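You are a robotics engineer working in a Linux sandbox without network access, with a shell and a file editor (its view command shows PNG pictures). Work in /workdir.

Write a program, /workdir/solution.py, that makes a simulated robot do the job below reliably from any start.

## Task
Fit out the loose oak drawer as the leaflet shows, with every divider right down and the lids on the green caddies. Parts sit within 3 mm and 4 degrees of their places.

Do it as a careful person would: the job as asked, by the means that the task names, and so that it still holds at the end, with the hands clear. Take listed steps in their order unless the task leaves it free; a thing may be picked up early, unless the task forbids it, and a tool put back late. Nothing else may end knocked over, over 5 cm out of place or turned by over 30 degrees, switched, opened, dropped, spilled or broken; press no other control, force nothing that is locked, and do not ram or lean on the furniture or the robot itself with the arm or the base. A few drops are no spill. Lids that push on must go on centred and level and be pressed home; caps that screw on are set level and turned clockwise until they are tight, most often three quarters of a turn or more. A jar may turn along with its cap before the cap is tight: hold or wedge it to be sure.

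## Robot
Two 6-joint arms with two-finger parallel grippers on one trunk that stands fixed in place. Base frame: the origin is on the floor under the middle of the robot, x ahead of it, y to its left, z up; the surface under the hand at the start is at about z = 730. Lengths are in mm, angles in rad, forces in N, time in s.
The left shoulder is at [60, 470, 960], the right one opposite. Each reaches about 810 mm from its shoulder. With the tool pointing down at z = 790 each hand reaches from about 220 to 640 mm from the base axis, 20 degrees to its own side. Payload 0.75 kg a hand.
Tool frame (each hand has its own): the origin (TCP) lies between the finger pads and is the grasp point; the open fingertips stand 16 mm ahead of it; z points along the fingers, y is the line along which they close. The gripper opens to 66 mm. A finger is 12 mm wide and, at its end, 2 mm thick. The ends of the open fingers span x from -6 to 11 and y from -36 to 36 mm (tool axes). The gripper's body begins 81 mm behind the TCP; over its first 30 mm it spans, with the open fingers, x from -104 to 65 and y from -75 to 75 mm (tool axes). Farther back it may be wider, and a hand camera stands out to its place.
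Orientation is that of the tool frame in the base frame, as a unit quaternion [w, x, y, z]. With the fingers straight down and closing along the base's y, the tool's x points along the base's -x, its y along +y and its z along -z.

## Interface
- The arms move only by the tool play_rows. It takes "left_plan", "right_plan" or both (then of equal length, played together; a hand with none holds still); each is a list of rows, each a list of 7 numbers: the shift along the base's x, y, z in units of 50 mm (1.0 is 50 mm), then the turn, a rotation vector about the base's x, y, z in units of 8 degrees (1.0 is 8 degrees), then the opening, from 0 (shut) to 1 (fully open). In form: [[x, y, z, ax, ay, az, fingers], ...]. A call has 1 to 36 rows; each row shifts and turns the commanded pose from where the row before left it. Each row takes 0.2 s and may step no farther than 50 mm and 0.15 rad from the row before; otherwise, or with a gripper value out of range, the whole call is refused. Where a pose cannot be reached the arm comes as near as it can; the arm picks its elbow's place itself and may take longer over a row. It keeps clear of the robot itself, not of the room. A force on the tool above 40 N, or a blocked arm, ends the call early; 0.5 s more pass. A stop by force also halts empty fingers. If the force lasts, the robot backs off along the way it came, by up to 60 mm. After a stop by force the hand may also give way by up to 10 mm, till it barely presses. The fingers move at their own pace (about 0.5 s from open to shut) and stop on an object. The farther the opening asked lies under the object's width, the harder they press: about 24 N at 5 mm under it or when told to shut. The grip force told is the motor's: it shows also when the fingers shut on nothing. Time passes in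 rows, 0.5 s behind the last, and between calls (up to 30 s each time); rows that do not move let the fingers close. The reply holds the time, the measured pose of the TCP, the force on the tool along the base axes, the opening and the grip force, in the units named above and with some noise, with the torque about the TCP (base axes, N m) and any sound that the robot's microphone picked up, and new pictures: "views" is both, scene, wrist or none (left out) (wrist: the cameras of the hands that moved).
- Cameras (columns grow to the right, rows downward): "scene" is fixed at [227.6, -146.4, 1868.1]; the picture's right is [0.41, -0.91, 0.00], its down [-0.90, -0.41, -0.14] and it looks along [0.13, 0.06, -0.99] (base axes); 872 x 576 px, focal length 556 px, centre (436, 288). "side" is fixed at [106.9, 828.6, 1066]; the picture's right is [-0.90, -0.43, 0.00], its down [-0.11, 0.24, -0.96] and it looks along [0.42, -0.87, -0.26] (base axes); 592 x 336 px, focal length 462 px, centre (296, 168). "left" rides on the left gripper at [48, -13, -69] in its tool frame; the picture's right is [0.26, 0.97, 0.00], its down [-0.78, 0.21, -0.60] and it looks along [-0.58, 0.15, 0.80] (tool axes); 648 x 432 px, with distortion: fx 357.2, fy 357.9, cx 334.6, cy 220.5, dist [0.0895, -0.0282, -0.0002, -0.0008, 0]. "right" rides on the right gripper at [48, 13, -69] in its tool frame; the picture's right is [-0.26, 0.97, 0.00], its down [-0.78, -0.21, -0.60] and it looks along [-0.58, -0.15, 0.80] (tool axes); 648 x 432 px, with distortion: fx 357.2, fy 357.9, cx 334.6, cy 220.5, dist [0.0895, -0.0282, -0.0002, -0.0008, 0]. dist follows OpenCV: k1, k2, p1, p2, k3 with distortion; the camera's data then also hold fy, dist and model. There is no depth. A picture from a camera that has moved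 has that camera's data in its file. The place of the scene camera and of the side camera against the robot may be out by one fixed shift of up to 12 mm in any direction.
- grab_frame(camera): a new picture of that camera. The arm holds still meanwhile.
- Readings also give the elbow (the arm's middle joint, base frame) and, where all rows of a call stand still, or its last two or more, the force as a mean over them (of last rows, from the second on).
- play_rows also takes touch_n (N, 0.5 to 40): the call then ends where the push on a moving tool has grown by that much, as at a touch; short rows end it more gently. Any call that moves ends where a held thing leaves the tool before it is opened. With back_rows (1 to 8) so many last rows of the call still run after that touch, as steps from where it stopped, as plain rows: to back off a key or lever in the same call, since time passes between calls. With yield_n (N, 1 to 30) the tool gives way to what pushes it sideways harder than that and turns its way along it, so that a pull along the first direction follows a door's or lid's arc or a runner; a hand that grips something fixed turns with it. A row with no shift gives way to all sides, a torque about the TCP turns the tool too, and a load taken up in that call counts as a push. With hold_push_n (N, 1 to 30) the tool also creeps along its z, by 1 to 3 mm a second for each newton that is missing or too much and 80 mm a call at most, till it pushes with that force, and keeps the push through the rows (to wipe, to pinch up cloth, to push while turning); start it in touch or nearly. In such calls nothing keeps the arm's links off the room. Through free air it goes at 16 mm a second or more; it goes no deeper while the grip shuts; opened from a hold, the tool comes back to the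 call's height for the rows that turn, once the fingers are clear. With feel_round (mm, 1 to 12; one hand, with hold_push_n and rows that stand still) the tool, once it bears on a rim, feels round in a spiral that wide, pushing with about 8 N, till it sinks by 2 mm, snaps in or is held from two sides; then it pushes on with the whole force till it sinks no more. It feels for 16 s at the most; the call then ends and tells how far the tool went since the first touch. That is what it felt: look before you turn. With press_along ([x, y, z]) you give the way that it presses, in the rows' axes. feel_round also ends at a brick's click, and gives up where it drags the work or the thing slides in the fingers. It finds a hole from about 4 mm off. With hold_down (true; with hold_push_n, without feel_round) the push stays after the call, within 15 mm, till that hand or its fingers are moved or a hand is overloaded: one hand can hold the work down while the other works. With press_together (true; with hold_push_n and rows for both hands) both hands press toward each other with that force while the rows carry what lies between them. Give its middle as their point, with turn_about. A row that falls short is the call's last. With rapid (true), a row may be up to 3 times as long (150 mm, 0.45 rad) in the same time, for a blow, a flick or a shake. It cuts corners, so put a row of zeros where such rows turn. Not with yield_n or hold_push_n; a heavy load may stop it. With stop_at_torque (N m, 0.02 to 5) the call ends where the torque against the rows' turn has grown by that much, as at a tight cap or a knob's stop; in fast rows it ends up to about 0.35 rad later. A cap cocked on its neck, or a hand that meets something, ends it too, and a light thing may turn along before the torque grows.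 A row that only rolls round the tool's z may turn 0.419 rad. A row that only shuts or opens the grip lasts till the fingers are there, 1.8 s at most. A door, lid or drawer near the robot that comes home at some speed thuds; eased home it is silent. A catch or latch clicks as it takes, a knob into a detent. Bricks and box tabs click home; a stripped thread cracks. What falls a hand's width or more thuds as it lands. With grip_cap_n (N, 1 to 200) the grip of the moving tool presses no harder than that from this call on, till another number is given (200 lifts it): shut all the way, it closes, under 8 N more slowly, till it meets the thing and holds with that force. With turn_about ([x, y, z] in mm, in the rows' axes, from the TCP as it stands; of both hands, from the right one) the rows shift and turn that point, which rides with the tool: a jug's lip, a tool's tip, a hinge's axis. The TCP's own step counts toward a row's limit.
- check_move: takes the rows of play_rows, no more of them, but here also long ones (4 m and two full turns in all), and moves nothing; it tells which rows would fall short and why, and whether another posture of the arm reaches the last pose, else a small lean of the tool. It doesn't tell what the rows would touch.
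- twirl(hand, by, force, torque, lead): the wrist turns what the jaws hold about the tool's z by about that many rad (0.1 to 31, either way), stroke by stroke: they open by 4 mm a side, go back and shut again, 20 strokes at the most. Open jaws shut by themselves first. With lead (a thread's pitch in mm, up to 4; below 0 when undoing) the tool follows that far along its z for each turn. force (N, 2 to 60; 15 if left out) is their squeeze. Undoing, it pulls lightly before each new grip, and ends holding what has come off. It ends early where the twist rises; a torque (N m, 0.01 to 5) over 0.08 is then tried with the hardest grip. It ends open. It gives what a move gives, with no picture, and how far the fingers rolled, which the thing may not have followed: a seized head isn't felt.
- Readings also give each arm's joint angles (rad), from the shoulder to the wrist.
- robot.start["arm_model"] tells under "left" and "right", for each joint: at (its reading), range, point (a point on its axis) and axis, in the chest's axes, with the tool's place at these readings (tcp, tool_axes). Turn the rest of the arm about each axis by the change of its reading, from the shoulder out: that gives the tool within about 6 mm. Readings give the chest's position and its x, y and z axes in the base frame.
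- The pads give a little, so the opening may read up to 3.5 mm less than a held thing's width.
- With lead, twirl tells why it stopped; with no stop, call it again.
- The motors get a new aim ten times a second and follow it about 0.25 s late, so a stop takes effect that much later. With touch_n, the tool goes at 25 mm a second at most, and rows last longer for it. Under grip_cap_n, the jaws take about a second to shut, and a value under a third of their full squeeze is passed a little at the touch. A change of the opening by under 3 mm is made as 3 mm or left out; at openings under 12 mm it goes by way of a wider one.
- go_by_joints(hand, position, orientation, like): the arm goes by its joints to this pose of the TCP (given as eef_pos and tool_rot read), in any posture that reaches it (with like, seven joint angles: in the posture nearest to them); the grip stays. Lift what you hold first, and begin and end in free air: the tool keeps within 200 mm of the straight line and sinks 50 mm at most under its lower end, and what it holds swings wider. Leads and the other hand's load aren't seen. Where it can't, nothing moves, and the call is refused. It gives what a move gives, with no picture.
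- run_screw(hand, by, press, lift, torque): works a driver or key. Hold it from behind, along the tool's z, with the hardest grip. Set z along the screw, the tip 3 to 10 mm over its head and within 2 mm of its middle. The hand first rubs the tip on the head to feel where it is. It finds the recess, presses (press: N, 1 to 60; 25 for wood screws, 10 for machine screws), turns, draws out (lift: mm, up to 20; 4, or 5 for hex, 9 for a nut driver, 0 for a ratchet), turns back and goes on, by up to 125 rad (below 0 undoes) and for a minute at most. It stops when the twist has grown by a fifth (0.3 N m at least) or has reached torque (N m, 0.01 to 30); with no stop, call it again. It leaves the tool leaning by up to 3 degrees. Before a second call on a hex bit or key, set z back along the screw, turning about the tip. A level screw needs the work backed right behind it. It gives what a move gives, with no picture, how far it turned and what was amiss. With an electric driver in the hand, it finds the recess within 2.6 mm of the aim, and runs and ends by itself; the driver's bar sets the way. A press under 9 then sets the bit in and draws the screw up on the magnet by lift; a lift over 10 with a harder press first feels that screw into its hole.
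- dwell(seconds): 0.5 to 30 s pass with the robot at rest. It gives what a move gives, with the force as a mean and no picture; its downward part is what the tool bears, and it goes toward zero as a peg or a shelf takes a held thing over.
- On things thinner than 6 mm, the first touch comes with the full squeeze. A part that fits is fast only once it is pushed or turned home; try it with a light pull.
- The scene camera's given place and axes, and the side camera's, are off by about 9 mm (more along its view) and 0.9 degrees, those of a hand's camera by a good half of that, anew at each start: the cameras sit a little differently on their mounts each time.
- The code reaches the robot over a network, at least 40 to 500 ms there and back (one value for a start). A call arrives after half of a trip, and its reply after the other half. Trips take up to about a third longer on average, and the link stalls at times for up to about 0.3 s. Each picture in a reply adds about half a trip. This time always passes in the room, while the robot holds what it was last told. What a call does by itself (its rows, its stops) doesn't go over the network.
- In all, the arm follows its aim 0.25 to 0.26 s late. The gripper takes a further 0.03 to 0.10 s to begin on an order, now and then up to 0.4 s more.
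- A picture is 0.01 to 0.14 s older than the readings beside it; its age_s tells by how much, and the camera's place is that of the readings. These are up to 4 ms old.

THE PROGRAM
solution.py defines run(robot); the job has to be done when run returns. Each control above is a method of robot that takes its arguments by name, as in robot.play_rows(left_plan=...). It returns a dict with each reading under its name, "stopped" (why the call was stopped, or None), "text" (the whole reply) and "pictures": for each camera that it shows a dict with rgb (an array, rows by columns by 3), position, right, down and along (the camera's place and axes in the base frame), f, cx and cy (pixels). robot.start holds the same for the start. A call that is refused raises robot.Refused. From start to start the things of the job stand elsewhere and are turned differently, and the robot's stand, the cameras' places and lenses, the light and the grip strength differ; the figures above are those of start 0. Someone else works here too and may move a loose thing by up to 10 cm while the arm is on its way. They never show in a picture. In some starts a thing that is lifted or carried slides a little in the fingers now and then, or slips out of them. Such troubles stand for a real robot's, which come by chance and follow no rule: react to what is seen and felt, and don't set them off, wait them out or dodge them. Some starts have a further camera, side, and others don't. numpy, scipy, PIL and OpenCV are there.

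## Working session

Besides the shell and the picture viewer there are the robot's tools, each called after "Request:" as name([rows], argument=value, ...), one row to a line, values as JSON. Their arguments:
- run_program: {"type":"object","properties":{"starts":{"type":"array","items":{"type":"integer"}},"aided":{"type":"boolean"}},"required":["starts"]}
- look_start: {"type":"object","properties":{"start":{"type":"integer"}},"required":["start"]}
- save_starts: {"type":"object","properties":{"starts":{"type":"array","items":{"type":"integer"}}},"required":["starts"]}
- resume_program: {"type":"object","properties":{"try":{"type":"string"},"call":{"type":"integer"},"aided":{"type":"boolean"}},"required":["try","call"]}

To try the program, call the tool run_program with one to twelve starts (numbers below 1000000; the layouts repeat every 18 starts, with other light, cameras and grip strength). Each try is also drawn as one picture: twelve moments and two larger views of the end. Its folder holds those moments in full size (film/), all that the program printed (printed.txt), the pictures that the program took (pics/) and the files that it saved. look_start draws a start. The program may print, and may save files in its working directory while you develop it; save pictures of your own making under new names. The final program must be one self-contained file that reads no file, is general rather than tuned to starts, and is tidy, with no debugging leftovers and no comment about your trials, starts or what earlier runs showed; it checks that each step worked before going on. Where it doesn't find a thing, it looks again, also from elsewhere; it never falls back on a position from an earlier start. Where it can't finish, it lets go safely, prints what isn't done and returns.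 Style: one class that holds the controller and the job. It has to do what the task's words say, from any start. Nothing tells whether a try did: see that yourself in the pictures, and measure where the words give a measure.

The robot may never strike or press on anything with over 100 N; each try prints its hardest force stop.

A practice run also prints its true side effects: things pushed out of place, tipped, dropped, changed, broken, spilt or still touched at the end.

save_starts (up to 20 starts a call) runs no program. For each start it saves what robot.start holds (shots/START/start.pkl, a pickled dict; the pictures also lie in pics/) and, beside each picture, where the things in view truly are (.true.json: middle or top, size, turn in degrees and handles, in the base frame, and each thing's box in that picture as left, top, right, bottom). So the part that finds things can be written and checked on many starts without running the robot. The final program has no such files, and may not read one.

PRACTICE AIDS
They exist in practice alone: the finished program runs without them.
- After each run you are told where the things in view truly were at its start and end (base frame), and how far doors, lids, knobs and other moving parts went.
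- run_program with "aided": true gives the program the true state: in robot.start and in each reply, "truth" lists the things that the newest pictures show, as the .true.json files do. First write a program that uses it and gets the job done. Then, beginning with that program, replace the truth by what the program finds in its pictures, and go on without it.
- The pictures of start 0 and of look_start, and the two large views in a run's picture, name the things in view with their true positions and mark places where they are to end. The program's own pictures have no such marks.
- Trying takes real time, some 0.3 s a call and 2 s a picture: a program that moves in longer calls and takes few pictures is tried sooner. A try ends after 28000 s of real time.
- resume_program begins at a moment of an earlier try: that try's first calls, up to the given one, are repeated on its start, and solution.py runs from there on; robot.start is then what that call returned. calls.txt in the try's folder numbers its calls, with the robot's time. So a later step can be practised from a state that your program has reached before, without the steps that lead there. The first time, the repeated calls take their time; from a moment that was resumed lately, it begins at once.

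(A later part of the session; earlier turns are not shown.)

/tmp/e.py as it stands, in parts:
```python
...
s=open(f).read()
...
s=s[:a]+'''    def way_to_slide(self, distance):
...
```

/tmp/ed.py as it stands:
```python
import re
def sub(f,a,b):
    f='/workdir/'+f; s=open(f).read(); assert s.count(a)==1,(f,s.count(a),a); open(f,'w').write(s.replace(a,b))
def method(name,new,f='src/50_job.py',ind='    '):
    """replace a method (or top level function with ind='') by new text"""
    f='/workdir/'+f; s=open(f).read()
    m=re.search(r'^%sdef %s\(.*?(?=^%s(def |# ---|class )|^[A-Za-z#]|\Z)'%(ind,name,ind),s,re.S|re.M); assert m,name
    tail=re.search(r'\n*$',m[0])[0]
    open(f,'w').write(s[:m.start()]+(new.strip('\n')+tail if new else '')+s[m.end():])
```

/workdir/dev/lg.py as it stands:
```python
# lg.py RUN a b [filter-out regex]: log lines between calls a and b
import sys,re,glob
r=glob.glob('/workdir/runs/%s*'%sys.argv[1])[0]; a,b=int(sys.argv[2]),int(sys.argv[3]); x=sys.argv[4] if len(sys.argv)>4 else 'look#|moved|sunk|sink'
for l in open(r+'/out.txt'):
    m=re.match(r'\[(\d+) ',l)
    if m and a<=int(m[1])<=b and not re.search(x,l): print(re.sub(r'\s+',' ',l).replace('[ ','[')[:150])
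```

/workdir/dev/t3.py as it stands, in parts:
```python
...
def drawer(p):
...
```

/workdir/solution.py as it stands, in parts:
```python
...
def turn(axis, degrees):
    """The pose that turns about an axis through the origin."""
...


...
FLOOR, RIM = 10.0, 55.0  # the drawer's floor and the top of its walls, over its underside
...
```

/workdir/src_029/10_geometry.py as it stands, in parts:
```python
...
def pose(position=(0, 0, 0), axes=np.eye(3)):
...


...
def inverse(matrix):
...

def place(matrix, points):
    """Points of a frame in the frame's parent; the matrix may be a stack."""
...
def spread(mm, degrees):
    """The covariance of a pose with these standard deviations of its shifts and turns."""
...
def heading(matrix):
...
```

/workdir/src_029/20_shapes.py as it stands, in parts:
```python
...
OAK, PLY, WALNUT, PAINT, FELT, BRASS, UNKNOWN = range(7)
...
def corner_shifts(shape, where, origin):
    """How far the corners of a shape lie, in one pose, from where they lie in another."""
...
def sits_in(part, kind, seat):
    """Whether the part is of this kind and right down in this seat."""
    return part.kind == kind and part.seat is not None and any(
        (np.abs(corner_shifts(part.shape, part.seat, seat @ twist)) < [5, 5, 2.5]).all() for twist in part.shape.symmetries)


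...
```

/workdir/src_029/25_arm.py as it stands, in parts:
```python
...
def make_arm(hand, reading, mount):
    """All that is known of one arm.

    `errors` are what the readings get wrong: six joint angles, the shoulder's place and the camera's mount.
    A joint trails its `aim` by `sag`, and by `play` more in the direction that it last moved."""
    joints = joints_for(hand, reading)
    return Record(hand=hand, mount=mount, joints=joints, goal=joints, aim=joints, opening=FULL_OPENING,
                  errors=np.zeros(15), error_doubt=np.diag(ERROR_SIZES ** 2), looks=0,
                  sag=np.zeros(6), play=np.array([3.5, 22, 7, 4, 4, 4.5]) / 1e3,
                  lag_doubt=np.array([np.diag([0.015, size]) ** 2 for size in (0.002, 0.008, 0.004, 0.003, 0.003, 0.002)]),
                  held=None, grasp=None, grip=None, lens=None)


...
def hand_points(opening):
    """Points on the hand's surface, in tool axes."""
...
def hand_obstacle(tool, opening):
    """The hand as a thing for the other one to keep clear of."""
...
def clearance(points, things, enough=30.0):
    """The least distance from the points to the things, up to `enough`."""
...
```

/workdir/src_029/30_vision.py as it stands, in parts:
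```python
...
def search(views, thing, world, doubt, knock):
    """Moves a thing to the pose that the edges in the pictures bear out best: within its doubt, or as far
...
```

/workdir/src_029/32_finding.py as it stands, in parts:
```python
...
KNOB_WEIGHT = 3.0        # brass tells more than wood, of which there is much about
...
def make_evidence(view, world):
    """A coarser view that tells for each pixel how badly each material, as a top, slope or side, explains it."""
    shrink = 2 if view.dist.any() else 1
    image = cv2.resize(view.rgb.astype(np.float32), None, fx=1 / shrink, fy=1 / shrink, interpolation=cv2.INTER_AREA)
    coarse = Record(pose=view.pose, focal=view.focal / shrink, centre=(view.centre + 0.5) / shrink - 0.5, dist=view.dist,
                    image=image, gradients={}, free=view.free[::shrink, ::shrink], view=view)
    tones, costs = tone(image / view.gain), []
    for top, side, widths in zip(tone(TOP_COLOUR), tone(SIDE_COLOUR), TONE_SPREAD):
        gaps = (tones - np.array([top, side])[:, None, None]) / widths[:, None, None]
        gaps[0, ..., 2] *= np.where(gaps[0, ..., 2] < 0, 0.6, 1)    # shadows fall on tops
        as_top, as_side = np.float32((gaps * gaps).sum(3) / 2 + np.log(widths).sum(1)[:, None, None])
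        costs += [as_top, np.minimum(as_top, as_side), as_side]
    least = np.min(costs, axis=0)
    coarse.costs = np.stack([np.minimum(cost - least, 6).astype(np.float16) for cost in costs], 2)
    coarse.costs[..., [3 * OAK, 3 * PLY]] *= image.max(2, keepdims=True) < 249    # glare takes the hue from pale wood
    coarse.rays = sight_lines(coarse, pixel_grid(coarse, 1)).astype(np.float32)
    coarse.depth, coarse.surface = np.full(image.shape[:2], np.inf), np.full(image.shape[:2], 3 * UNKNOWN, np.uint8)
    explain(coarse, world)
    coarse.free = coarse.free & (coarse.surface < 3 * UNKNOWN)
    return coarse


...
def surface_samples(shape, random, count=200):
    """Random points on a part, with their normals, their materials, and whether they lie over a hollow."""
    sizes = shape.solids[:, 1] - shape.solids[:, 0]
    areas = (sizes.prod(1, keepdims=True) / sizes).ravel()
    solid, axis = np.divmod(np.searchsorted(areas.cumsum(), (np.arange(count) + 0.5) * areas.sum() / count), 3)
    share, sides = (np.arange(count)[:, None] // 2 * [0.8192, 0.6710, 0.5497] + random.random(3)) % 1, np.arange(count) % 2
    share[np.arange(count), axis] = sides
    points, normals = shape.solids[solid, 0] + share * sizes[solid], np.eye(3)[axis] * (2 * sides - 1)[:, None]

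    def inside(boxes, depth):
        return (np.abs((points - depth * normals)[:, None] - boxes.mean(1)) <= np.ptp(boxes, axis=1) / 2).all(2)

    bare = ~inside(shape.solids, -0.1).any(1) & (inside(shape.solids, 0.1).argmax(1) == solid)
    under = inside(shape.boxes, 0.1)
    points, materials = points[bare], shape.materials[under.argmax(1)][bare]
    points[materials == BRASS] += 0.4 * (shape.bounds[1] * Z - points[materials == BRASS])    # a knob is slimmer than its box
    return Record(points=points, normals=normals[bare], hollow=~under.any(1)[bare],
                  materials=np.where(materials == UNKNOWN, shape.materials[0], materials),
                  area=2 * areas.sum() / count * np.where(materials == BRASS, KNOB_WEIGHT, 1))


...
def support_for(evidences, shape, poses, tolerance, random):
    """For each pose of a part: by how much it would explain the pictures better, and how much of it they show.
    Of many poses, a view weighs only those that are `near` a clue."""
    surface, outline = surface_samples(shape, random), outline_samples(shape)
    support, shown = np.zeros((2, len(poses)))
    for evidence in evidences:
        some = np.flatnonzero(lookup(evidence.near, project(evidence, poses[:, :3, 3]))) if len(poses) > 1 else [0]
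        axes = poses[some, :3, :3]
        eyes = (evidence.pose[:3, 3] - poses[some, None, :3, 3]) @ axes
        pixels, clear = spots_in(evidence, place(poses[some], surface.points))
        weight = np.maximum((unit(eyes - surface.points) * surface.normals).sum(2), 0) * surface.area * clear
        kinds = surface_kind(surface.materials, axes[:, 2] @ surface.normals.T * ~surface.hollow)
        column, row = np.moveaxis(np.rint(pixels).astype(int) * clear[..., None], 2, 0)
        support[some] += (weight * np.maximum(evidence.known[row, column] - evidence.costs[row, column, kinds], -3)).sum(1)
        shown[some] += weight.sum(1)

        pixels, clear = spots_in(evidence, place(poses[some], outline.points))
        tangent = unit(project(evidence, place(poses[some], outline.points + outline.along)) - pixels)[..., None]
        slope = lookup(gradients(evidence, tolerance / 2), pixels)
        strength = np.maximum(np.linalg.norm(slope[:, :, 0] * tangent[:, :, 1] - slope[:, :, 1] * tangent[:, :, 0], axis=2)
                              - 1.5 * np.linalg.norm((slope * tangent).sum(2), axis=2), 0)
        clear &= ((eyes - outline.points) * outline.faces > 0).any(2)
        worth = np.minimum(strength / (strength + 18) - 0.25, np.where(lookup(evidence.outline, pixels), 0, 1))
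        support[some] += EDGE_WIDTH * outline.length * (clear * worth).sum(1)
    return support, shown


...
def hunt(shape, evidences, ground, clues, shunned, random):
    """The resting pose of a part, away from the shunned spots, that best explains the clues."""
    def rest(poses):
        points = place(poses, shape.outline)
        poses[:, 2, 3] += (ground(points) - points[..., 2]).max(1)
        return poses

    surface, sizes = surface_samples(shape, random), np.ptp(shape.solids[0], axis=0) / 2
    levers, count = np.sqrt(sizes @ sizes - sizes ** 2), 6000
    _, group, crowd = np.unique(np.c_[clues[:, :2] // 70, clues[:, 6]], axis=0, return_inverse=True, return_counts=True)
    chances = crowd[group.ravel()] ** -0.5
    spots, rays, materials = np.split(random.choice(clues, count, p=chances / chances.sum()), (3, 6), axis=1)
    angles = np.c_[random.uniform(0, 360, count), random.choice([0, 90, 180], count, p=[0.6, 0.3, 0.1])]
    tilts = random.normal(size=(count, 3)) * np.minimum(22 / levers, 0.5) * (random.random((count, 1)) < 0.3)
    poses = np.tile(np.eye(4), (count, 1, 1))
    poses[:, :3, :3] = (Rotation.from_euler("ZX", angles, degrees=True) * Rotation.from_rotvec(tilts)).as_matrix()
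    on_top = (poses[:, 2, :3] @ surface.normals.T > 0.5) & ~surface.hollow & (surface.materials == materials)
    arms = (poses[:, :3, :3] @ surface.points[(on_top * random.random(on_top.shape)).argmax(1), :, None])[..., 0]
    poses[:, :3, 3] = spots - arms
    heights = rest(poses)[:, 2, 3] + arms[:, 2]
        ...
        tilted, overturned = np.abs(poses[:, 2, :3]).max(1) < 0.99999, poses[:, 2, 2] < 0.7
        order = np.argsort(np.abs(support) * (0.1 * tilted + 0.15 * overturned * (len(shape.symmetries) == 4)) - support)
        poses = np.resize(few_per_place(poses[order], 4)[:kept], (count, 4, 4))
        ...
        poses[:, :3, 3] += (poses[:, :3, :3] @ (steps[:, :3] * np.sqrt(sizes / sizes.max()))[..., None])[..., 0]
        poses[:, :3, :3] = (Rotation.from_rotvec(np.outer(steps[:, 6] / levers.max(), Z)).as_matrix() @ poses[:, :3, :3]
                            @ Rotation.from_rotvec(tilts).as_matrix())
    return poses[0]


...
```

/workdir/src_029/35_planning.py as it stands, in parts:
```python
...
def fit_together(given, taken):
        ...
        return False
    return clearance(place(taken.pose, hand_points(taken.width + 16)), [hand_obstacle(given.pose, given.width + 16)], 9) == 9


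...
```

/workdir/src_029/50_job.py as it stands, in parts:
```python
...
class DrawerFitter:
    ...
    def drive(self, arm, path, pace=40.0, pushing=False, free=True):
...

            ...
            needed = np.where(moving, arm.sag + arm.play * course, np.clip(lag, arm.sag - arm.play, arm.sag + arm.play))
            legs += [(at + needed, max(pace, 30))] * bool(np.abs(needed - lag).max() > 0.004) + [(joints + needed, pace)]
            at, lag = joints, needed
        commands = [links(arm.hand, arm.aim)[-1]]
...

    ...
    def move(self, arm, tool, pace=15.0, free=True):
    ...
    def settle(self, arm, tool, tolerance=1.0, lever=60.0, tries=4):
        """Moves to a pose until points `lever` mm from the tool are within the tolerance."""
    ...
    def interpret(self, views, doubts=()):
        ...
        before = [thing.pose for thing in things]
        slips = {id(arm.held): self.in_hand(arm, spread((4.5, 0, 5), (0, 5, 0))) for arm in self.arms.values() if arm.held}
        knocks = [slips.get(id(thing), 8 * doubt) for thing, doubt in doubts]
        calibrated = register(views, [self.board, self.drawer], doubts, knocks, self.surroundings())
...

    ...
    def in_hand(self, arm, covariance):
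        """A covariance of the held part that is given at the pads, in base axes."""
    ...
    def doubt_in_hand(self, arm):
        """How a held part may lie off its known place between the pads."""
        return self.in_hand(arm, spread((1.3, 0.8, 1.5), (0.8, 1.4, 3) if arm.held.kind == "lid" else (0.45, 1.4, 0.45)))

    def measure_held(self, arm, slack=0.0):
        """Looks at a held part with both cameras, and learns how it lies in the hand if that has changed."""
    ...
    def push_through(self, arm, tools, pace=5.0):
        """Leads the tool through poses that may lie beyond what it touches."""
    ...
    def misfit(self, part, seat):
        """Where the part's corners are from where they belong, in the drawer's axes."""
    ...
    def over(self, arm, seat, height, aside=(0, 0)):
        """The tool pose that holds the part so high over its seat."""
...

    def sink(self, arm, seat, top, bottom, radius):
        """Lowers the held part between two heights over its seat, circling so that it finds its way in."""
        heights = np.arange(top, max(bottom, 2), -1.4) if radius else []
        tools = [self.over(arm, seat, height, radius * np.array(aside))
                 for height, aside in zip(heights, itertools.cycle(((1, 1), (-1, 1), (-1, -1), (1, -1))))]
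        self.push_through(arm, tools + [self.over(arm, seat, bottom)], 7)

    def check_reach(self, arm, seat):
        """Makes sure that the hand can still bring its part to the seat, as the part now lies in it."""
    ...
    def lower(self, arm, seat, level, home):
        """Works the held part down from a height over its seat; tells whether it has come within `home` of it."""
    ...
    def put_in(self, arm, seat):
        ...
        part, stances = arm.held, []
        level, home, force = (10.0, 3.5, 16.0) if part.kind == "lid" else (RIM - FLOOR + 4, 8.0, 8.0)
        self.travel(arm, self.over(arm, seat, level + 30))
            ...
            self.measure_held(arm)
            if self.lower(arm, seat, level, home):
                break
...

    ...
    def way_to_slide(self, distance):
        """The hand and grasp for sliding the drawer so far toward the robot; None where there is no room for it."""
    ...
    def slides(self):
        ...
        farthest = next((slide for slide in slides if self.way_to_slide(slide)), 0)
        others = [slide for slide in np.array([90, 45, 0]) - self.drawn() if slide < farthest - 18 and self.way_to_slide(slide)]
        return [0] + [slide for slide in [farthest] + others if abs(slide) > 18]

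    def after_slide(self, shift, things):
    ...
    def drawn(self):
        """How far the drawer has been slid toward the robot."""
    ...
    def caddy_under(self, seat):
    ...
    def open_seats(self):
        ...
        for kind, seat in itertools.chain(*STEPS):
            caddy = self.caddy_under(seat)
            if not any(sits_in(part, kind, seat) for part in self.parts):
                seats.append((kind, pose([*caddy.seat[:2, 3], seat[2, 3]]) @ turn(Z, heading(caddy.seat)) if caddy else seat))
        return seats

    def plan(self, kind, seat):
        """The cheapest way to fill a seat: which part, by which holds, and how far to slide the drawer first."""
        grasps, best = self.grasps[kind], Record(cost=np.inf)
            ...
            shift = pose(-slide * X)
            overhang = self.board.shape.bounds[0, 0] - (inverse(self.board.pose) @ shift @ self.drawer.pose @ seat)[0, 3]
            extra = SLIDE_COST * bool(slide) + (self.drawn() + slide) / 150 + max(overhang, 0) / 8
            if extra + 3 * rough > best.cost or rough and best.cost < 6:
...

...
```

View /workdir/runs/029_start40/film.png

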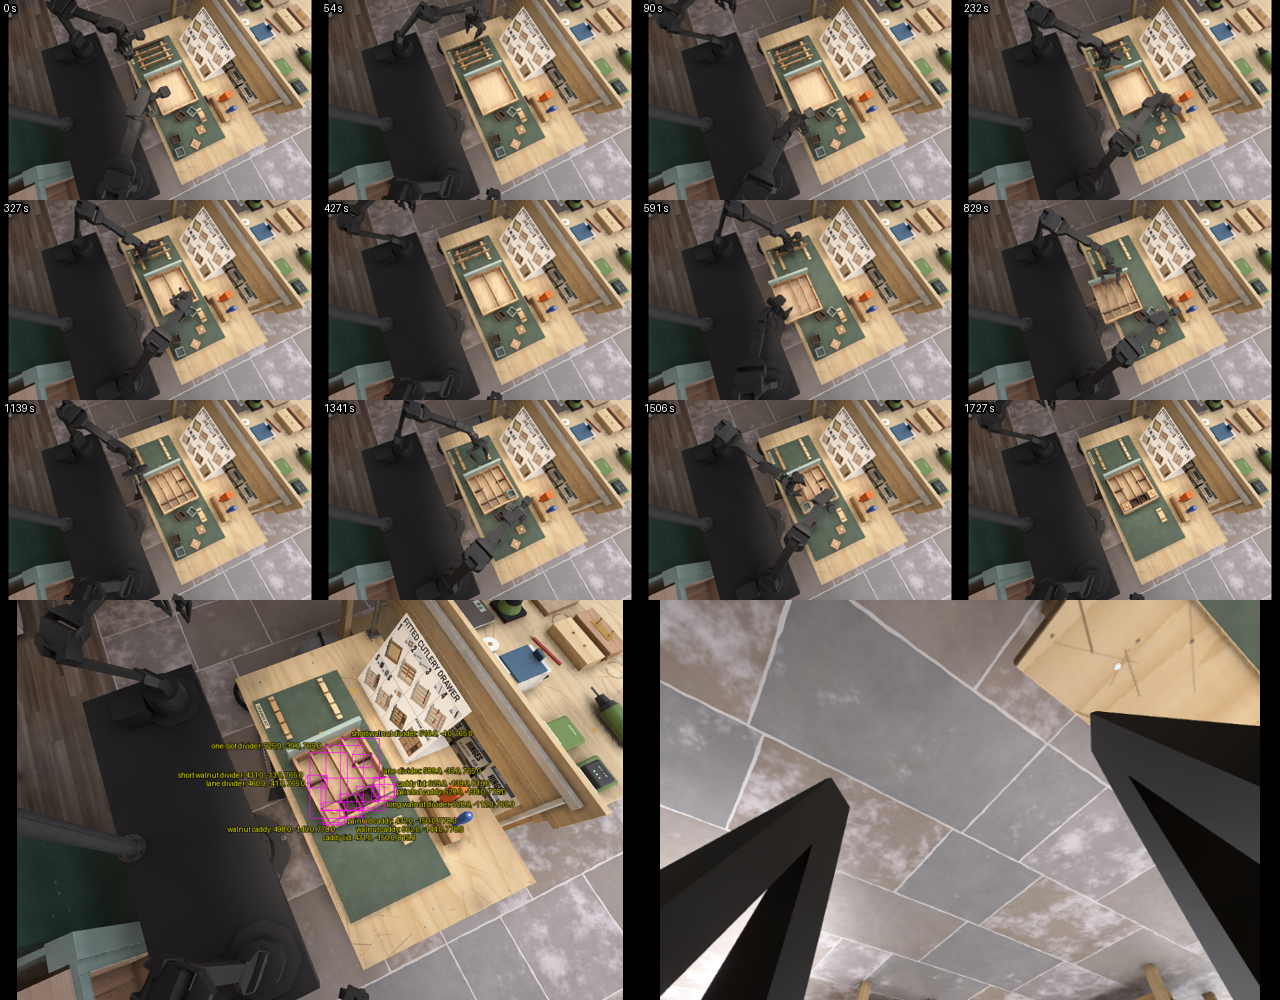

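```bash
cd /workdir && cat > dev/t60.py <<'EOF'
# first sink of each try at the rim: where it started (est, true) and ended
import sys,re,glob,numpy as np
def nums(s): return np.array([float(x) for x in s.split()])
for pat in sys.argv[2:]:
  for r in sorted(glob.glob('/workdir/runs/%s*/out.txt'%pat)):
    kind=None; L=open(r).read().split('\n'); L=[l for l in L if re.search(r'PUT |sink|sunk|   est',l)]
    for i,l in enumerate(L):
        m=re.search(r'PUT (.*) (left|right)',l)
        if m: kind=m[1]; hand=m[2]
        m=re.search(r'^\[(\d+).*sink \[(.*?)\] from \[(.*?)\]',l)
        if m and re.search(sys.argv[1],kind) and nums(m[2])[0]>46 and i+2<len(L):
            b=re.search(r'est \[(.*?)\] TRUE \[(.*?)\]',L[i-1]); e=re.search(r'est \[(.*?)\] TRUE \[(.*?)\].*grip \[(.*?)\]',L[i+2]); s=re.search(r'sunk to \[(.*?)\]',L[i+1])
            if not(b and e and s): continue
            est=nums(e[1]); hi=est[2]+2.4*abs(est[3])*('lane' in kind or 'one' in kind)+2.3*abs(est[4])*('long' in kind)+.65*abs(est[4])*('short' in kind)
            f=lambda v:' '.join('%4.1f'%x for x in v)
            print(r[14:25],m[1].rjust(3),kind[:4],hand[0],'r%.1f'%nums(m[2])[2],'from',f(nums(m[3])[[0,1,2,5]]),'| to',f(est),'| bias',f((nums(e[2])-est[:3])[:2]),'BLOCK' if hi>42.5 else '')
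EOF
python3 dev/t60.py 'lane|one|long|short' 029; python3 dev/lg.py 029_start40 80 110 'look#|sunk|sink' | cut -c1-170
```

```text
029_start38  51 one- l r0.5 from -1.1 -0.2 50.3 -0.1 | to  0.2 -0.3 35.5 -2.1 -0.2  0.1 | bias -0.2 -0.2 
029_start38  88 lane l r0.5 from -0.4  0.3 50.2  0.2 | to  4.1 -4.1 42.9 -1.0 -1.4  0.6 | bias -0.1 -0.4 BLOCK
029_start38  95 lane l r1.1 from -0.5 -0.5 50.5  0.2 | to -0.6 -0.1 34.4  0.0 -0.5  0.1 | bias  0.6 -0.4 
029_start38 127 lane l r0.5 from -0.8  0.2 49.4  0.2 | to  0.7 -0.6 33.8  0.0 -0.3 -0.0 | bias -0.7 -0.9 
029_start38 161 long l r0.5 from  0.9 -0.9 53.2 -0.1 | to -0.7  1.2 32.0  0.4 -0.1 -0.1 | bias  0.7 -1.7 
029_start38 211 shor l r0.5 from  0.1 -0.1 49.3 -0.2 | to  0.5 -0.2 37.1 -0.1 -0.1  0.2 | bias  0.0 -1.3 
029_start38 244 shor r r0.5 from -0.1  0.6 49.3  0.0 | to  2.1 -1.1 33.0 -0.0 -0.4 -0.7 | bias -0.6  0.6 
029_start40  67 one- r r0.5 from -0.2  0.8 48.7  0.4 | to  1.1 -1.6 35.6  0.3  0.1 -0.4 | bias -1.1  1.1 
029_start40 156 lane l r0.5 from  1.1  0.2 50.5  0.2 | to  3.4 -1.0 45.2 -0.1 -0.8 -0.1 | bias  0.5 -1.1 BLOCK
029_start40 164 lane l r1.1 from  0.1 -1.1 54.2 -0.2 | to -0.1 -1.0 41.6 -1.2 -0.3 -0.0 | bias  0.0 -0.2 BLOCK
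029_start40 172 lane l r1.7 from -0.5 -0.6 50.2 -0.2 | to -1.2  1.2 31.3  0.2  0.1 -0.1 | bias  0.0 -0.5 
029_start40 207 lane l r0.5 from -0.3  0.2 48.5  0.3 | to  1.5 -1.2 38.0 -2.7 -0.1 -0.0 | bias -0.7  0.4 BLOCK
029_start40 214 lane l r1.1 from -0.7  0.9 48.5  0.3 | to  0.6 -0.2 33.1 -0.1 -0.2 -0.1 | bias -0.8  0.4 
029_start40 266 long r r0.5 from -0.7 -1.1 48.6 -0.4 | to  0.1  0.1 36.5 -0.0 -0.4  0.0 | bias  0.3 -0.6 
029_start40 332 shor r r0.5 from -0.7 -1.0 49.1  0.1 | to  2.9  1.3 44.9  0.5 -1.1 -0.1 | bias  0.4  0.5 BLOCK
029_start40 339 shor r r1.1 from  0.1 -0.2 49.9  0.0 | to  2.1  2.8 44.8  0.8 -1.0  0.5 | bias  0.1  1.0 BLOCK
029_start40 347 shor r r1.7 from  0.4 -0.0 50.8  0.2 | to  0.7 -0.7 35.3 -0.1  0.2  0.0 | bias -0.4  0.4 
029_start40 433 shor r r0.5 from -0.1 -0.4 48.4  0.1 | to  2.2 -1.2 33.3  0.2 -2.6 -0.4 | bias  0.5  0.4 
029_start45  56 one- l r0.5 from -1.1  1.4 45.1 -0.4 | to  2.8 -3.6 43.0 -1.0 -1.0  0.2 | bias -0.9  0.2 BLOCK
029_start45  64 one- l r1.1 from  0.4  0.1 48.6  0.5 | to -1.2  0.2 41.9 -0.7 -0.2 -0.1 | bias -2.0  0.2 BLOCK
029_start45  71 one- l r1.7 from  0.1 -0.0 48.0 -0.3 | to  0.3  1.4 31.6  0.2 -0.6  0.3 | bias -1.5 -1.0 
029_start45 120 lane r r0.5 from  0.7 -0.2 49.5 -0.2 | to  0.0  0.8 36.7  3.0 -0.4  0.0 | bias -0.2 -0.1 BLOCK
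029_start45 128 lane r r1.1 from  0.1  1.1 48.1  0.2 | to  0.4  2.4 40.7  1.9 -0.3 -0.1 | bias  0.4 -0.6 BLOCK
029_start45 134 lane r r1.7 from -0.5  0.2 50.0  0.2 | to  0.1  1.0 37.5  0.9  0.3  0.0 | bias -0.3 -0.3 
029_start45 164 lane l r0.5 from -0.0 -0.3 49.8 -0.1 | to  0.7  0.5 34.6  2.5 -0.2  0.2 | bias -0.9 -0.3 
029_start45 214 long r r0.5 from -0.1  0.1 50.4 -0.3 | to -1.8 -0.1 33.6 -0.2 -0.7  0.2 | bias  0.2  0.5 
029_start45 276 shor r r0.5 from -2.3  1.5 47.5 -0.1 | to  0.1  3.7 43.5  0.4 -2.6  0.0 | bias  0.1  1.0 BLOCK
029_start45 284 shor r r1.1 from  1.4  1.7 57.9 -0.2 | to -2.0 -1.6 27.5 -0.2  0.1  0.1 | bias  0.3  1.3 
029_start45 312 shor r r0.5 from  1.6  2.7 53.1  0.2 | to -0.8 -0.4 34.6  0.2  0.9 -0.3 | bias  0.0  0.6 
029_start52  71 one- r r0.5 from  0.5  0.5 48.5 -0.1 | to  2.0  0.8 40.5  1.9 -0.9 -0.9 | bias  0.0 -0.3 BLOCK
029_start52  79 one- r r1.1 from -1.7 -0.3 47.7  0.1 | to  1.2  1.8 44.1  0.0 -0.4 -0.2 | bias -0.2 -0.3 BLOCK
029_start52  87 one- r r1.7 from  0.0 -0.2 49.9 -0.1 | to  0.4 -0.4 33.6 -0.1  0.2 -0.2 | bias -0.4 -0.1 
029_start52 130 lane r r0.5 from -0.5 -0.7 49.7 -0.0 | to  1.7  0.6 39.7  2.5 -0.6 -0.7 | bias  1.3 -0.1 BLOCK
029_start52 138 lane r r1.1 from  0.4  0.7 49.8 -0.1 | to -0.5  0.7 42.3  0.7 -0.2  0.3 | bias  1.5 -0.2 BLOCK
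029_start52 146 lane r r1.7 from  1.3  0.5 49.8  0.0 | to -0.3  0.2 35.9  0.4  0.0  0.1 | bias  0.3  0.3 
029_start52 193 lane r r0.5 from  0.4  0.4 50.4 -0.1 | to  0.3 -0.6 34.8  0.2 -0.4 -0.1 | bias -0.3  0.1 
029_start52 239 long r r0.5 from -0.3  0.9 48.2  0.0 | to  0.0 -0.1 36.5  0.1 -0.6  0.1 | bias  1.0 -0.4 
029_start52 284 shor r r0.5 from -0.2  0.2 50.4 -0.1 | to  1.0  0.8 43.4  0.4 -1.1 -0.4 | bias  0.2  2.0 BLOCK
029_start52 291 shor r r1.1 from  0.9 -0.3 49.5  0.1 | to  2.1  1.9 43.3  0.4 -2.8 -0.0 | bias  0.1  1.9 BLOCK
029_start52 297 shor r r1.7 from  0.6  0.3 50.5 -0.2 | to -1.5 -1.8 31.9 -0.5 -0.9  0.6 | bias -0.2  2.5 
029_start52 346 shor r r0.5 from  0.1  0.8 48.7  0.5 | to  2.2 -0.3 36.4  0.0  1.2 -0.3 | bias  0.4  0.4 
[80 t313] one-slot divider 0.98/130 moved [0. -0. -0.6 0. -0. 0. ] sd [0.5 0.5 0.3 0.1 0.5 0.2] 
[80 t313] DONE one-slot divider est [0.2 -0.1 -0.6 0. -0. -0.1] TRUE [0. 0.5 0. ] yaw 0.0 tilt 0.0 
[80 t313] PLAN lane divider [65. 0.] cost 5.3 slide 0 (('left', 256), ('right', 221)) [526.9 285.7 758.8] lean 12 cpu 2.8 
[82 t323] lane divider 0.98/153 moved [-0.3 -0.4 -0.3 -0.3 -0.1 0. ] sd [0.8 0.2 0.7 0.2 0.2 0.1] 
[90 t332] pinch miss [1. -0.2 0.1 -0.1 0.3 0.2] 7.3 
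[91 t335] TROUBLE the left arm was stopped: stopped in row 7 (left hand): the held thing left the tool; the commanded pose is now the measured one @ f
[97 t351] RECOGNISE 1 cpu 4 lane ? 523,286,759 t1 0.94/47 m0.9 {} 
[99 t363] RECOGNISE 2 cpu 5 lane 524,285,759 t2 0.97/212 m5.6 {} 
[99 t363] PLAN lane divider [65. 0.] cost 5.5 slide 0 (('left', 241), ('right', 201)) [523.6 285.5 758.9] lean 12 cpu 2.8 
[101 t377] lane divider 0.94/165 moved [0. -0.7 -1.3 -1.2 -0. 0.1] sd [0.6 0.3 1.3 0.4 0.4 0.1] 
[107 t385] pinch miss [0.4 -0.9 0.5 -0.2 0. -0.2] 7.3 
[108 t387] TROUBLE the left arm was stopped: stopped in row 7 (left hand): the held thing left the tool; the commanded pose is now the measured one @ 
```

```bash
cd /workdir && grep -H "TROUBLE" runs/02[3-9]*/out.txt | sed 's/; the commanded pose is now the measured one//; s/runs.//; s/.out.txt//; s/fill_all fill fill//' | cut -c1-190; python3 - <<'EOF'
import pickle,numpy as np
s,C=pickle.load(open('runs/029_start40/calls.pkl','rb'))
for k in (89,90,106,107):
    n,kw,r=C[k]; print(k+1,len(kw['left_plan']),r['left_eef_pos'],r['left_wrist_force'],r['left_gripper_width'],r['left_grasp_force'],r['text'][-260:].replace('\n',' '))
    print([ (t['name'],t['centre'],t['tilt']) for t in r['truth'] if t['name']=='lane divider'])
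EOF
```

```text
023_start18:[159 t496] TROUBLE the long divider is not where it was @  take approach
023_start18:[166 t536] TROUBLE the long divider is not where it was @  take approach
023_start19:[260 t688] TROUBLE the long divider does not go in @  put_in put_in
023_start19:[275 t741] TROUBLE the long divider is not where it was @  take approach
023_start19:[474 t1224] TROUBLE the right hand has missed the green caddy @  take note_hold note_hold
024_start26:[102 t357] TROUBLE neither hand can take the drawer @  slide_drawer slide_drawer
024_start26:[133 t463] TROUBLE neither hand can take the drawer @  slide_drawer slide_drawer
024_start26:[134 t463] TROUBLE neither hand can take the drawer @  slide_drawer slide_drawer
024_start26:[135 t463] TROUBLE neither hand can take the drawer @  slide_drawer slide_drawer
024_start26:[136 t463] TROUBLE neither hand can take the drawer @  slide_drawer slide_drawer
024_start26:[137 t463] TROUBLE neither hand can take the drawer @  slide_drawer slide_drawer
024_start26:[138 t463] TROUBLE neither hand can take the drawer @  slide_drawer slide_drawer
024_start26:[139 t463] TROUBLE neither hand can take the drawer @  slide_drawer slide_drawer
025_start27:[333 t938] TROUBLE the right arm was stopped: stopped in row 4 (right hand): the force on the tool passed its limit at 40 N (the readings are from after the stop) (hand on the ot
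025_start27:[339 t956] TROUBLE the drawer is not in sight @ survey review
025_start33:[244 t665] TROUBLE the right arm was stopped: stopped in row 9 (left hand): the held thing left the tool @  hand_over travel park
026_start26:[110 t379] TROUBLE the left arm was stopped: stopped in row 7 (left hand): the held thing left the tool @  take move
026_start26:[596 t1531] TROUBLE the lid does not go in @  put_in put_in
026_start26:[712 t1800] TROUBLE the lid does not go in @  put_in put_in
026_start26:[825 t2053] TROUBLE the lid does not go in @  put_in put_in
026_start26:[940 t2318] TROUBLE the lid does not go in @  put_in put_in
026_start26:[1060 t2584] TROUBLE the lid does not go in @  put_in put_in
026_start29:[251 t602] TROUBLE the left arm was stopped: stopped in row 4 (left hand): the force on the tool passed its limit at 40 N (the readings are from after the stop) @  put_in put_in 
026_start30:[395 t991] TROUBLE the right arm was stopped: stopped in row 3 (right hand): the force on the tool passed its limit at 40 N (the readings are from after the stop) @  take pinch s
026_start30:[488 t1188] TROUBLE the right arm was stopped: stopped in row 5 (right hand): the held thing left the tool @  put_in put_in press
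026_start30:[505 t1273] TROUBLE the lid is not where it was @  take approach
026_start30:[519 t1352] TROUBLE the lid is not where it was @  take approach
026_start30:[531 t1421] TROUBLE the right arm was stopped: out of reach @  take approach travel
028_start34:[197 t577] TROUBLE the left arm was stopped: stopped in row 7 (left hand): the held thing left the tool @  take move
028_start34:[511 t1268] TROUBLE no lid can be reached @ 
028_start34:[523 t1330] TROUBLE no lid can be reached @ 
028_start34:[533 t1385] TROUBLE no lid can be reached @ 
028_start34:[544 t1447] TROUBLE no lid can be reached @ 
028_start34:[554 t1506] TROUBLE no lid can be reached @ 
028_start44:[30 t112] TROUBLE the drawer is not where it was @ survey take_bearings look look
028_start44:[117 t492] TROUBLE the one-slot divider has turned too far in the left hand @  put_in put_in lower check_reach
028_start49:[292 t869] TROUBLE no short divider can be reached @ 
029_start40:[91 t335] TROUBLE the left arm was stopped: stopped in row 7 (left hand): the held thing left the tool @  take move
029_start40:[108 t387] TROUBLE the left arm was stopped: stopped in row 7 (left hand): the held thing left the tool @  take move
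029_start40:[529 t1412] TROUBLE the right hand has missed the walnut caddy @  take note_hold note_hold
90 2 [450.7, 263.6, 773.1] [-6.1, 4.6, 1.8] 7.3 32.1 oint angles: [0.508, 0.815, 0.0, 1.155, 0.501, 1.014, 1.874] right_elbow: [287.1, -344.0, 1121.9] left joints allow a turn about the tool's z of: [3.665, -2.269] chest position: [-0.2, 0.3, 960.0] chest axes: [[1.0, 0.0, 0.0], [0.0, 1.0, 0.0], [0.0, 0.0, 1.0]]
[('lane divider', [518.0, 325.0, 759.0], 0), ('lane divider', [518.0, 270.0, 759.0], 1)]
91 7 [450.3, 265.1, 808.9] [-3.9, 3.6, -0.2] 0.0 24.5 joints allow a turn about the tool's z of: [3.665, -2.269] chest position: [-0.2, 0.3, 960.0] chest axes: [[1.0, 0.0, 0.0], [0.0, 1.0, 0.0], [0.0, 0.0, 1.0]] stopped in row 7 (left hand): the held thing left the tool; the commanded pose is now the measured one
[('lane divider', [518.0, 325.0, 759.0], 0), ('lane divider', [514.0, 270.0, 759.0], 0)]
107 2 [508.5, 265.8, 771.6] [-8.1, 3.9, 3.1] 7.3 32.4 nt angles: [-0.724, -0.469, 0.0, 2.093, 0.028, 1.513, -0.028] right_elbow: [-2.0, -415.0, 1254.1] left joints allow a turn about the tool's z of: [0.349, -5.585] chest position: [-0.2, 0.3, 960.0] chest axes: [[1.0, 0.0, 0.0], [0.0, 1.0, 0.0], [0.0, 0.0, 1.0]]
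[('lane divider', [518.0, 325.0, 759.0], 0), ('lane divider', [514.0, 270.0, 759.0], 2)]
108 7 [508.3, 266.2, 806.4] [2.0, -1.0, 0.5] 0.0 24.5 joints allow a turn about the tool's z of: [0.349, -5.585] chest position: [-0.2, 0.3, 960.0] chest axes: [[1.0, 0.0, 0.0], [0.0, 1.0, 0.0], [0.0, 0.0, 1.0]] stopped in row 7 (left hand): the held thing left the tool; the commanded pose is now the measured one
[('lane divider', [518.0, 325.0, 759.0], 0), ('lane divider', [512.0, 270.0, 759.0], 0)]
```

```bash
cd /workdir && python3 dev/lg.py 029_start40 521 545 'sunk|sink' | cut -c1-170; python3 - <<'EOF'
import pickle,numpy as np
s,C=pickle.load(open('runs/029_start40/calls.pkl','rb'))
for k in range(519,535):
    n,kw,r=C[k]; print(k+1,r['time'],r['right_eef_pos'],r['right_wrist_force'],r['right_gripper_width'],[ (t['centre'],t['yaw'],t['tilt']) for t in r['truth'] if t['name']=='walnut caddy'])
EOF
```

```text
[521 t1394] look#187 left agree 0.91/280 cam [0.8 0.1 0.2 -0. -0. 0.1] drawer 0.93/237 [0.2 -0. -0. ] 
[521 t1394] look#188 right agree 0.96/204 cam [0.3 0.3 -0.2 -0. 0.1 -0. ] drawer 0.93/237 [0.2 -0. -0. ] 
[521 t1394] green caddy 0.96/167 moved [-1. -0.9 -0.2 -0. 0.1 0.3] sd [0.3 0.4 0.2 0.3 0.3 0.2] 
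[521 t1394] DONE green caddy est [-1.2 -0.9 -0.2 -0. 0.1 0.3] TRUE [-2.5 -0.9 0. ] yaw 0.0 tilt 0.0 
[521 t1394] PLAN walnut caddy [32.5 -106.5] cost 1.0 slide 0 (('right', 146),) [496.2 -231.3 767.6] lean 12 cpu 0.8 
[523 t1404] look#189 right agree 0.84/153 cam [-0. 0.2 0.2 0. -0. 0. ] drawer 0.00/0 [0. 0. 0.] 
[523 t1404] walnut caddy 0.76/101 moved [0.9 0.2 -0.9 0. 0. 0.2] sd [0.5 0.6 0.6 0.3 0.3 0.3] 
[529 t1412] pinch miss [0.4 0.1 0.4 -0.1 -0. 0.3] 0.0 
[529 t1412] TROUBLE the right hand has missed the walnut caddy @ fill_all fill fill take note_hold note_hold 
[535 t1428] RECOGNISE 1 cpu 4 walnu? 415,-251,768 t179 1.00/15 {} 
[537 t1440] look#191 right agree 0.90/203 cam [-0.1 -0.6 -0.2 0.1 0.1 -0.1] drawer 0.90/197 [-0.1 1.1 -0.1] 
[537 t1440] RECOGNISE 2 cpu 5 walnu 415,-249,767 t0 0.89/126 {} 
[537 t1440] PLAN walnut caddy [32.5 -106.5] cost 1.0 slide 0 (('right', 162),) [400.5 -352.8 767.8] lean 12 cpu 0.9 
[539 t1454] look#192 right agree 0.93/137 cam [-0.1 0.3 0.5 0. -0. -0. ] drawer 0.00/0 [0. 0. 0.] 
[539 t1454] walnut caddy 0.91/104 moved [0.9 0. -1. 0.1 0. 0.2] sd [0.3 0.5 0.6 0.3 0.3 0.3] 
520 1392.8 [454.5, -155.2, 858.7] [-1.0, -1.3, -6.1] 29.7 [([397.0, -369.0, 768.0], 81.0, 0), ([491.0, -247.0, 768.0], -162.0, 0)]
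521 1393.7 [455.2, -155.0, 859.8] [-0.2, 0.1, -4.9] 29.7 [([397.0, -369.0, 768.0], 81.0, 0), ([491.0, -247.0, 768.0], -162.0, 0)]
522 1403.4 [472.5, -274.1, 857.0] [10.6, 4.3, -2.5] 65.8 [([397.0, -369.0, 768.0], 81.0, 0), ([491.0, -247.0, 768.0], -162.0, 0)]
523 1404.2 [472.3, -274.2, 857.1] [10.0, 4.8, -3.2] 65.8 [([397.0, -369.0, 768.0], 81.0, 0), ([491.0, -247.0, 768.0], -162.0, 0)]
524 1406.0 [474.2, -268.4, 832.2] [2.5, 0.3, 4.6] 26.9 [([397.0, -369.0, 768.0], 81.0, 0), ([439.0, -260.0, 768.0], -162.0, 0)]
525 1407.1 [471.8, -265.1, 819.4] [2.3, -0.1, 3.1] 26.9 [([397.0, -369.0, 768.0], 81.0, 0), ([410.0, -267.0, 768.0], -161.0, 0)]
526 1408.2 [471.5, -262.4, 805.8] [2.6, 0.9, 3.3] 26.9 [([397.0, -369.0, 768.0], 81.0, 0), ([410.0, -267.0, 768.0], -161.0, 0)]
527 1409.5 [470.3, -260.8, 797.3] [1.4, 0.5, 2.8] 26.9 [([397.0, -369.0, 768.0], 81.0, 0), ([410.0, -267.0, 768.0], -161.0, 0)]
528 1410.4 [469.6, -260.1, 794.2] [-0.1, -0.7, 3.3] 26.9 [([397.0, -369.0, 768.0], 81.0, 0), ([410.0, -267.0, 768.0], -161.0, 0)]
529 1411.7 [470.3, -259.6, 793.8] [1.5, 0.8, 3.7] 0.0 [([397.0, -369.0, 768.0], 81.0, 0), ([410.0, -267.0, 768.0], -161.0, 0)]
530 1412.6 [470.1, -259.6, 793.6] [1.7, 0.6, 2.6] 0.0 [([397.0, -369.0, 768.0], 81.0, 0), ([410.0, -267.0, 768.0], -161.0, 0)]
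531 1413.9 [468.9, -260.0, 791.9] [-4.8, -2.9, 2.0] 10.1 [([397.0, -369.0, 768.0], 81.0, 0), ([410.0, -267.0, 768.0], -161.0, 0)]
532 1416.6 [472.8, -272.7, 851.7] [-0.8, 0.4, -5.7] 10.1 [([397.0, -369.0, 768.0], 81.0, 0), ([410.0, -267.0, 768.0], -161.0, 0)]
533 1423.5 [474.4, -272.8, 854.6] [3.4, 2.4, -3.4] 10.1 [([397.0, -369.0, 768.0], 81.0, 0), ([410.0, -267.0, 768.0], -161.0, 0)]
534 1428.4 [226.8, -612.1, 1045.2] [5.2, -4.2, 1.8] 10.1 [([397.0, -369.0, 768.0], 81.0, 0), ([410.0, -267.0, 768.0], -161.0, 0)]Traceback (most recent call last):
  File "<stdin>", line 4, in <module>
KeyError: 'time'
```

```bash
cd /workdir && cat > /tmp/e1.py <<'EOF'
exec(open('dev/ed.py').read())
method('sink','''    def sink(self, arm, seat, top, bottom, radius):
        """Lowers the held part between two heights over its seat, weaving in a star so that it finds its way in."""
        heights = np.arange(top, max(bottom, 2), -1.0) if radius else []
        tools = [self.over(arm, seat, height, radius * turn(Z, 135 * stroke)[:2, 0])
                 for stroke, height in enumerate(heights)]
        self.push_through(arm, tools + [self.over(arm, seat, bottom)], 7)
''')
method('lower','''    def lower(self, arm, seat, level, home, weave):
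        """Works the held part down from a height over its seat; tells whether it has come within `home` of it.
        Where it is blocked, it is lifted and lined up anew, and weaves more widely."""
        part, blocked, blocks = arm.held, True, 0
        lever = part.shape.bounds[1, 0]
        while blocks < 4:
            self.check_reach(arm, seat)
            if blocked:
                self.move(arm, self.over(arm, seat, level + 5), free=False)
                self.settle(arm, self.over(arm, seat, level + 5), 2.0, lever, 1)
                self.measure_held(arm)
                self.check_reach(arm, seat)
                self.settle(arm, self.over(arm, seat, level + 1), 1.0, lever, 3)
            goal = level - 14 if level > 14 else -3
            self.sink(arm, seat, level, goal, weave + 0.6 * blocks if goal > 0 or blocked else 0)
            self.measure_held(arm, 2.5)
            heights = self.misfit(part, seat)[:, 2]
            if goal < 0 and heights.max() < home:
                return True
            blocked = heights.max() > max(goal, 0) + 7 or goal < 0
            level, blocks = (heights.max() + 4, blocks + 1) if blocked else (min(goal, heights.mean()), blocks)
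        return False
''')
F='src/50_job.py'
sub(F,'''        level, home, force = (10.0, 3.5, 16.0) if part.kind == "lid" else (RIM - FLOOR + 4, 8.0, 8.0)''',
'''        level, home, weave, force = (10, 3.5, 0.8, 16) if part.kind == "lid" else (RIM - FLOOR + 4, 8, 2.4, 8)''')
sub(F,'''self.lower(arm, seat, level, home):''','''self.lower(arm, seat, level, home, weave):''')
EOF
python3 /tmp/e1.py && python3 dev/mk.py x0 && grep -c "135 \* stroke" solution.py; awk 'length>120{print FILENAME": "FNR": "length}' src/*.py
```

```text
1
src/20_shapes.py: 159: 124
src/25_arm.py: 50: 123
src/32_finding.py: 29: 121
src/32_finding.py: 69: 123
src/32_finding.py: 79: 126
src/32_finding.py: 116: 123
src/32_finding.py: 122: 123
src/32_finding.py: 197: 121
src/35_planning.py: 126: 125
src/50_job.py: 67: 121
src/50_job.py: 222: 123
src/50_job.py: 429: 121
src/50_job.py: 716: 128
src/50_job.py: 742: 126
src/50_job.py: 752: 121
```

```bash
cd /workdir && cat > /tmp/e1.py <<'EOF'
exec(open('dev/ed.py').read())
sub('src/20_shapes.py','''    return part.kind == kind and part.seat is not None and any(
        (np.abs(corner_shifts(part.shape, part.seat, seat @ twist)) < [5, 5, 2.5]).all() for twist in part.shape.symmetries)''',
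'''    return part.kind == kind and part.seat is not None and any(
        (np.abs(corner_shifts(part.shape, part.seat, seat @ twist)) < [5, 5, 2.5]).all()
        for twist in part.shape.symmetries)''')
sub('src/25_arm.py','''                  lag_doubt=np.array([np.diag([0.015, size]) ** 2 for size in (0.002, 0.008, 0.004, 0.003, 0.003, 0.002)]),''',
'''                  lag_doubt=np.array([np.diag([15, size]) ** 2 for size in (2, 8, 4, 3, 3, 2)]) / 1e6,''')
F='src/32_finding.py'
sub(F,'''    coarse = Record(pose=view.pose, focal=view.focal / shrink, centre=(view.centre + 0.5) / shrink - 0.5, dist=view.dist,
                    image=image,''','''    coarse = Record(pose=view.pose, focal=view.focal / shrink, centre=(view.centre + 0.5) / shrink - 0.5,
                    dist=view.dist, image=image,''')
sub(F,'''    share, sides = (np.arange(count)[:, None] // 2 * [0.8192, 0.6710, 0.5497] + random.random(3)) % 1, np.arange(count) % 2
''','''    pairs, sides = np.divmod(np.arange(count), 2)
    share = (pairs[:, None] * [0.8192, 0.6710, 0.5497] + random.random(3)) % 1    # evenly spread
''')
sub(F,'''    points[materials == BRASS] += 0.4 * (shape.bounds[1] * Z - points[materials == BRASS])    # a knob is slimmer than its box
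''','''    knob = materials == BRASS
    points[knob] += 0.4 * (shape.bounds[1] * Z - points[knob])    # it is slimmer than its box
''')
sub(F,'''np.where(materials == BRASS, KNOB_WEIGHT, 1)''','''np.where(knob, KNOB_WEIGHT, 1)''')
sub(F,'''        support[some] += (weight * np.maximum(evidence.known[row, column] - evidence.costs[row, column, kinds], -3)).sum(1)
''','''        gains = np.maximum(evidence.known[row, column] - evidence.costs[row, column, kinds], -3)
        support[some] += (weight * gains).sum(1)
''')
sub(F,'''        strength = np.maximum(np.linalg.norm(slope[:, :, 0] * tangent[:, :, 1] - slope[:, :, 1] * tangent[:, :, 0], axis=2)
                              - 1.5 * np.linalg.norm((slope * tangent).sum(2), axis=2), 0)
''','''        across = slope[:, :, 0] * tangent[:, :, 1] - slope[:, :, 1] * tangent[:, :, 0]
        along = (slope * tangent).sum(2)
        strength = np.maximum(np.linalg.norm(across, axis=2) - 1.5 * np.linalg.norm(along, axis=2), 0)
''')
sub(F,'''        poses[:, :3, :3] = (Rotation.from_rotvec(np.outer(steps[:, 6] / levers.max(), Z)).as_matrix() @ poses[:, :3, :3]
                            @ Rotation.from_rotvec(tilts).as_matrix())
''','''        yaws = Rotation.from_rotvec(np.outer(steps[:, 6] / levers.max(), Z))
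        poses[:, :3, :3] = yaws.as_matrix() @ poses[:, :3, :3] @ Rotation.from_rotvec(tilts).as_matrix()
''')
sub(F,'''    _, group, crowd = np.unique(np.c_[clues[:, :2] // 70, clues[:, 6]], axis=0, return_inverse=True, return_counts=True)
''','''    squares = np.c_[clues[:, :2] // 70, clues[:, 6]]
    _, group, crowd = np.unique(squares, axis=0, return_inverse=True, return_counts=True)
''')
sub(F,'''    chances = crowd[group.ravel()] ** -0.5
''','''    chances = crowd[group.ravel()] ** -0.5    # so that small patches get their turn
''')
sub('src/35_planning.py','''    return clearance(place(taken.pose, hand_points(taken.width + 16)), [hand_obstacle(given.pose, given.width + 16)], 9) == 9''',
'''    giver = hand_obstacle(given.pose, given.width + 16)
    return clearance(place(taken.pose, hand_points(taken.width + 16)), [giver], 9) == 9''')
F='src/50_job.py'
sub(F,'''            legs += [(at + needed, max(pace, 30))] * bool(np.abs(needed - lag).max() > 0.004) + [(joints + needed, pace)]
''','''            if np.abs(needed - lag).max() > 0.004:
                legs.append((at + needed, max(pace, 30)))
            legs.append((joints + needed, pace))
''')
sub(F,'''        slips = {id(arm.held): self.in_hand(arm, spread((4.5, 0, 5), (0, 5, 0))) for arm in self.arms.values() if arm.held}
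''','''        slip = spread((4.5, 0, 5), (0, 5, 0))
        slips = {id(arm.held): self.in_hand(arm, slip) for arm in self.arms.values() if arm.held}
''')
sub(F,'''        return self.in_hand(arm, spread((1.3, 0.8, 1.5), (0.8, 1.4, 3) if arm.held.kind == "lid" else (0.45, 1.4, 0.45)))''',
'''        degrees = (0.8, 1.4, 3) if arm.held.kind == "lid" else (0.45, 1.4, 0.45)
        return self.in_hand(arm, spread((1.3, 0.8, 1.5), degrees))''')
sub(F,'''        others = [slide for slide in np.array([90, 45, 0]) - self.drawn() if slide < farthest - 18 and self.way_to_slide(slide)]
''','''        others = [slide for slide in np.array([90, 45, 0]) - self.drawn()
                  if slide < farthest - 18 and self.way_to_slide(slide)]
''')
sub(F,'''            caddy = self.caddy_under(seat)
            if not any(sits_in(part, kind, seat) for part in self.parts):
                seats.append((kind, pose([*caddy.seat[:2, 3], seat[2, 3]]) @ turn(Z, heading(caddy.seat)) if caddy else seat))
''','''            if not any(sits_in(part, kind, seat) for part in self.parts):
                caddy = self.caddy_under(seat)
                if caddy:
                    seat = pose([*caddy.seat[:2, 3], seat[2, 3]]) @ turn(Z, heading(caddy.seat))
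                seats.append((kind, seat))
''')
sub(F,'''            overhang = self.board.shape.bounds[0, 0] - (inverse(self.board.pose) @ shift @ self.drawer.pose @ seat)[0, 3]
''','''            on_bench = inverse(self.board.pose) @ shift @ self.drawer.pose @ seat
            overhang = self.board.shape.bounds[0, 0] - on_bench[0, 3]
''')
EOF
python3 /tmp/e1.py; awk 'length>120{print FILENAME": "FNR": "length}' src/*.py; python3 dev/mk.py x0 && timeout 300 python3 dev/t56.py 028_start34:3 2 && timeout 200 python3 dev/dry.py 5 | tail -2
```

```text
src/32_finding.py: 202: 121
[-118. -468.    9.] 9209 => 0.94/55?
[-114. -470.    6.] 7852 => 0.95/55?
5 on lr 3.2 | la lr 4.3 | la lr 3.3 | lo lr 3.2 | <120> | <-120> 21s
```

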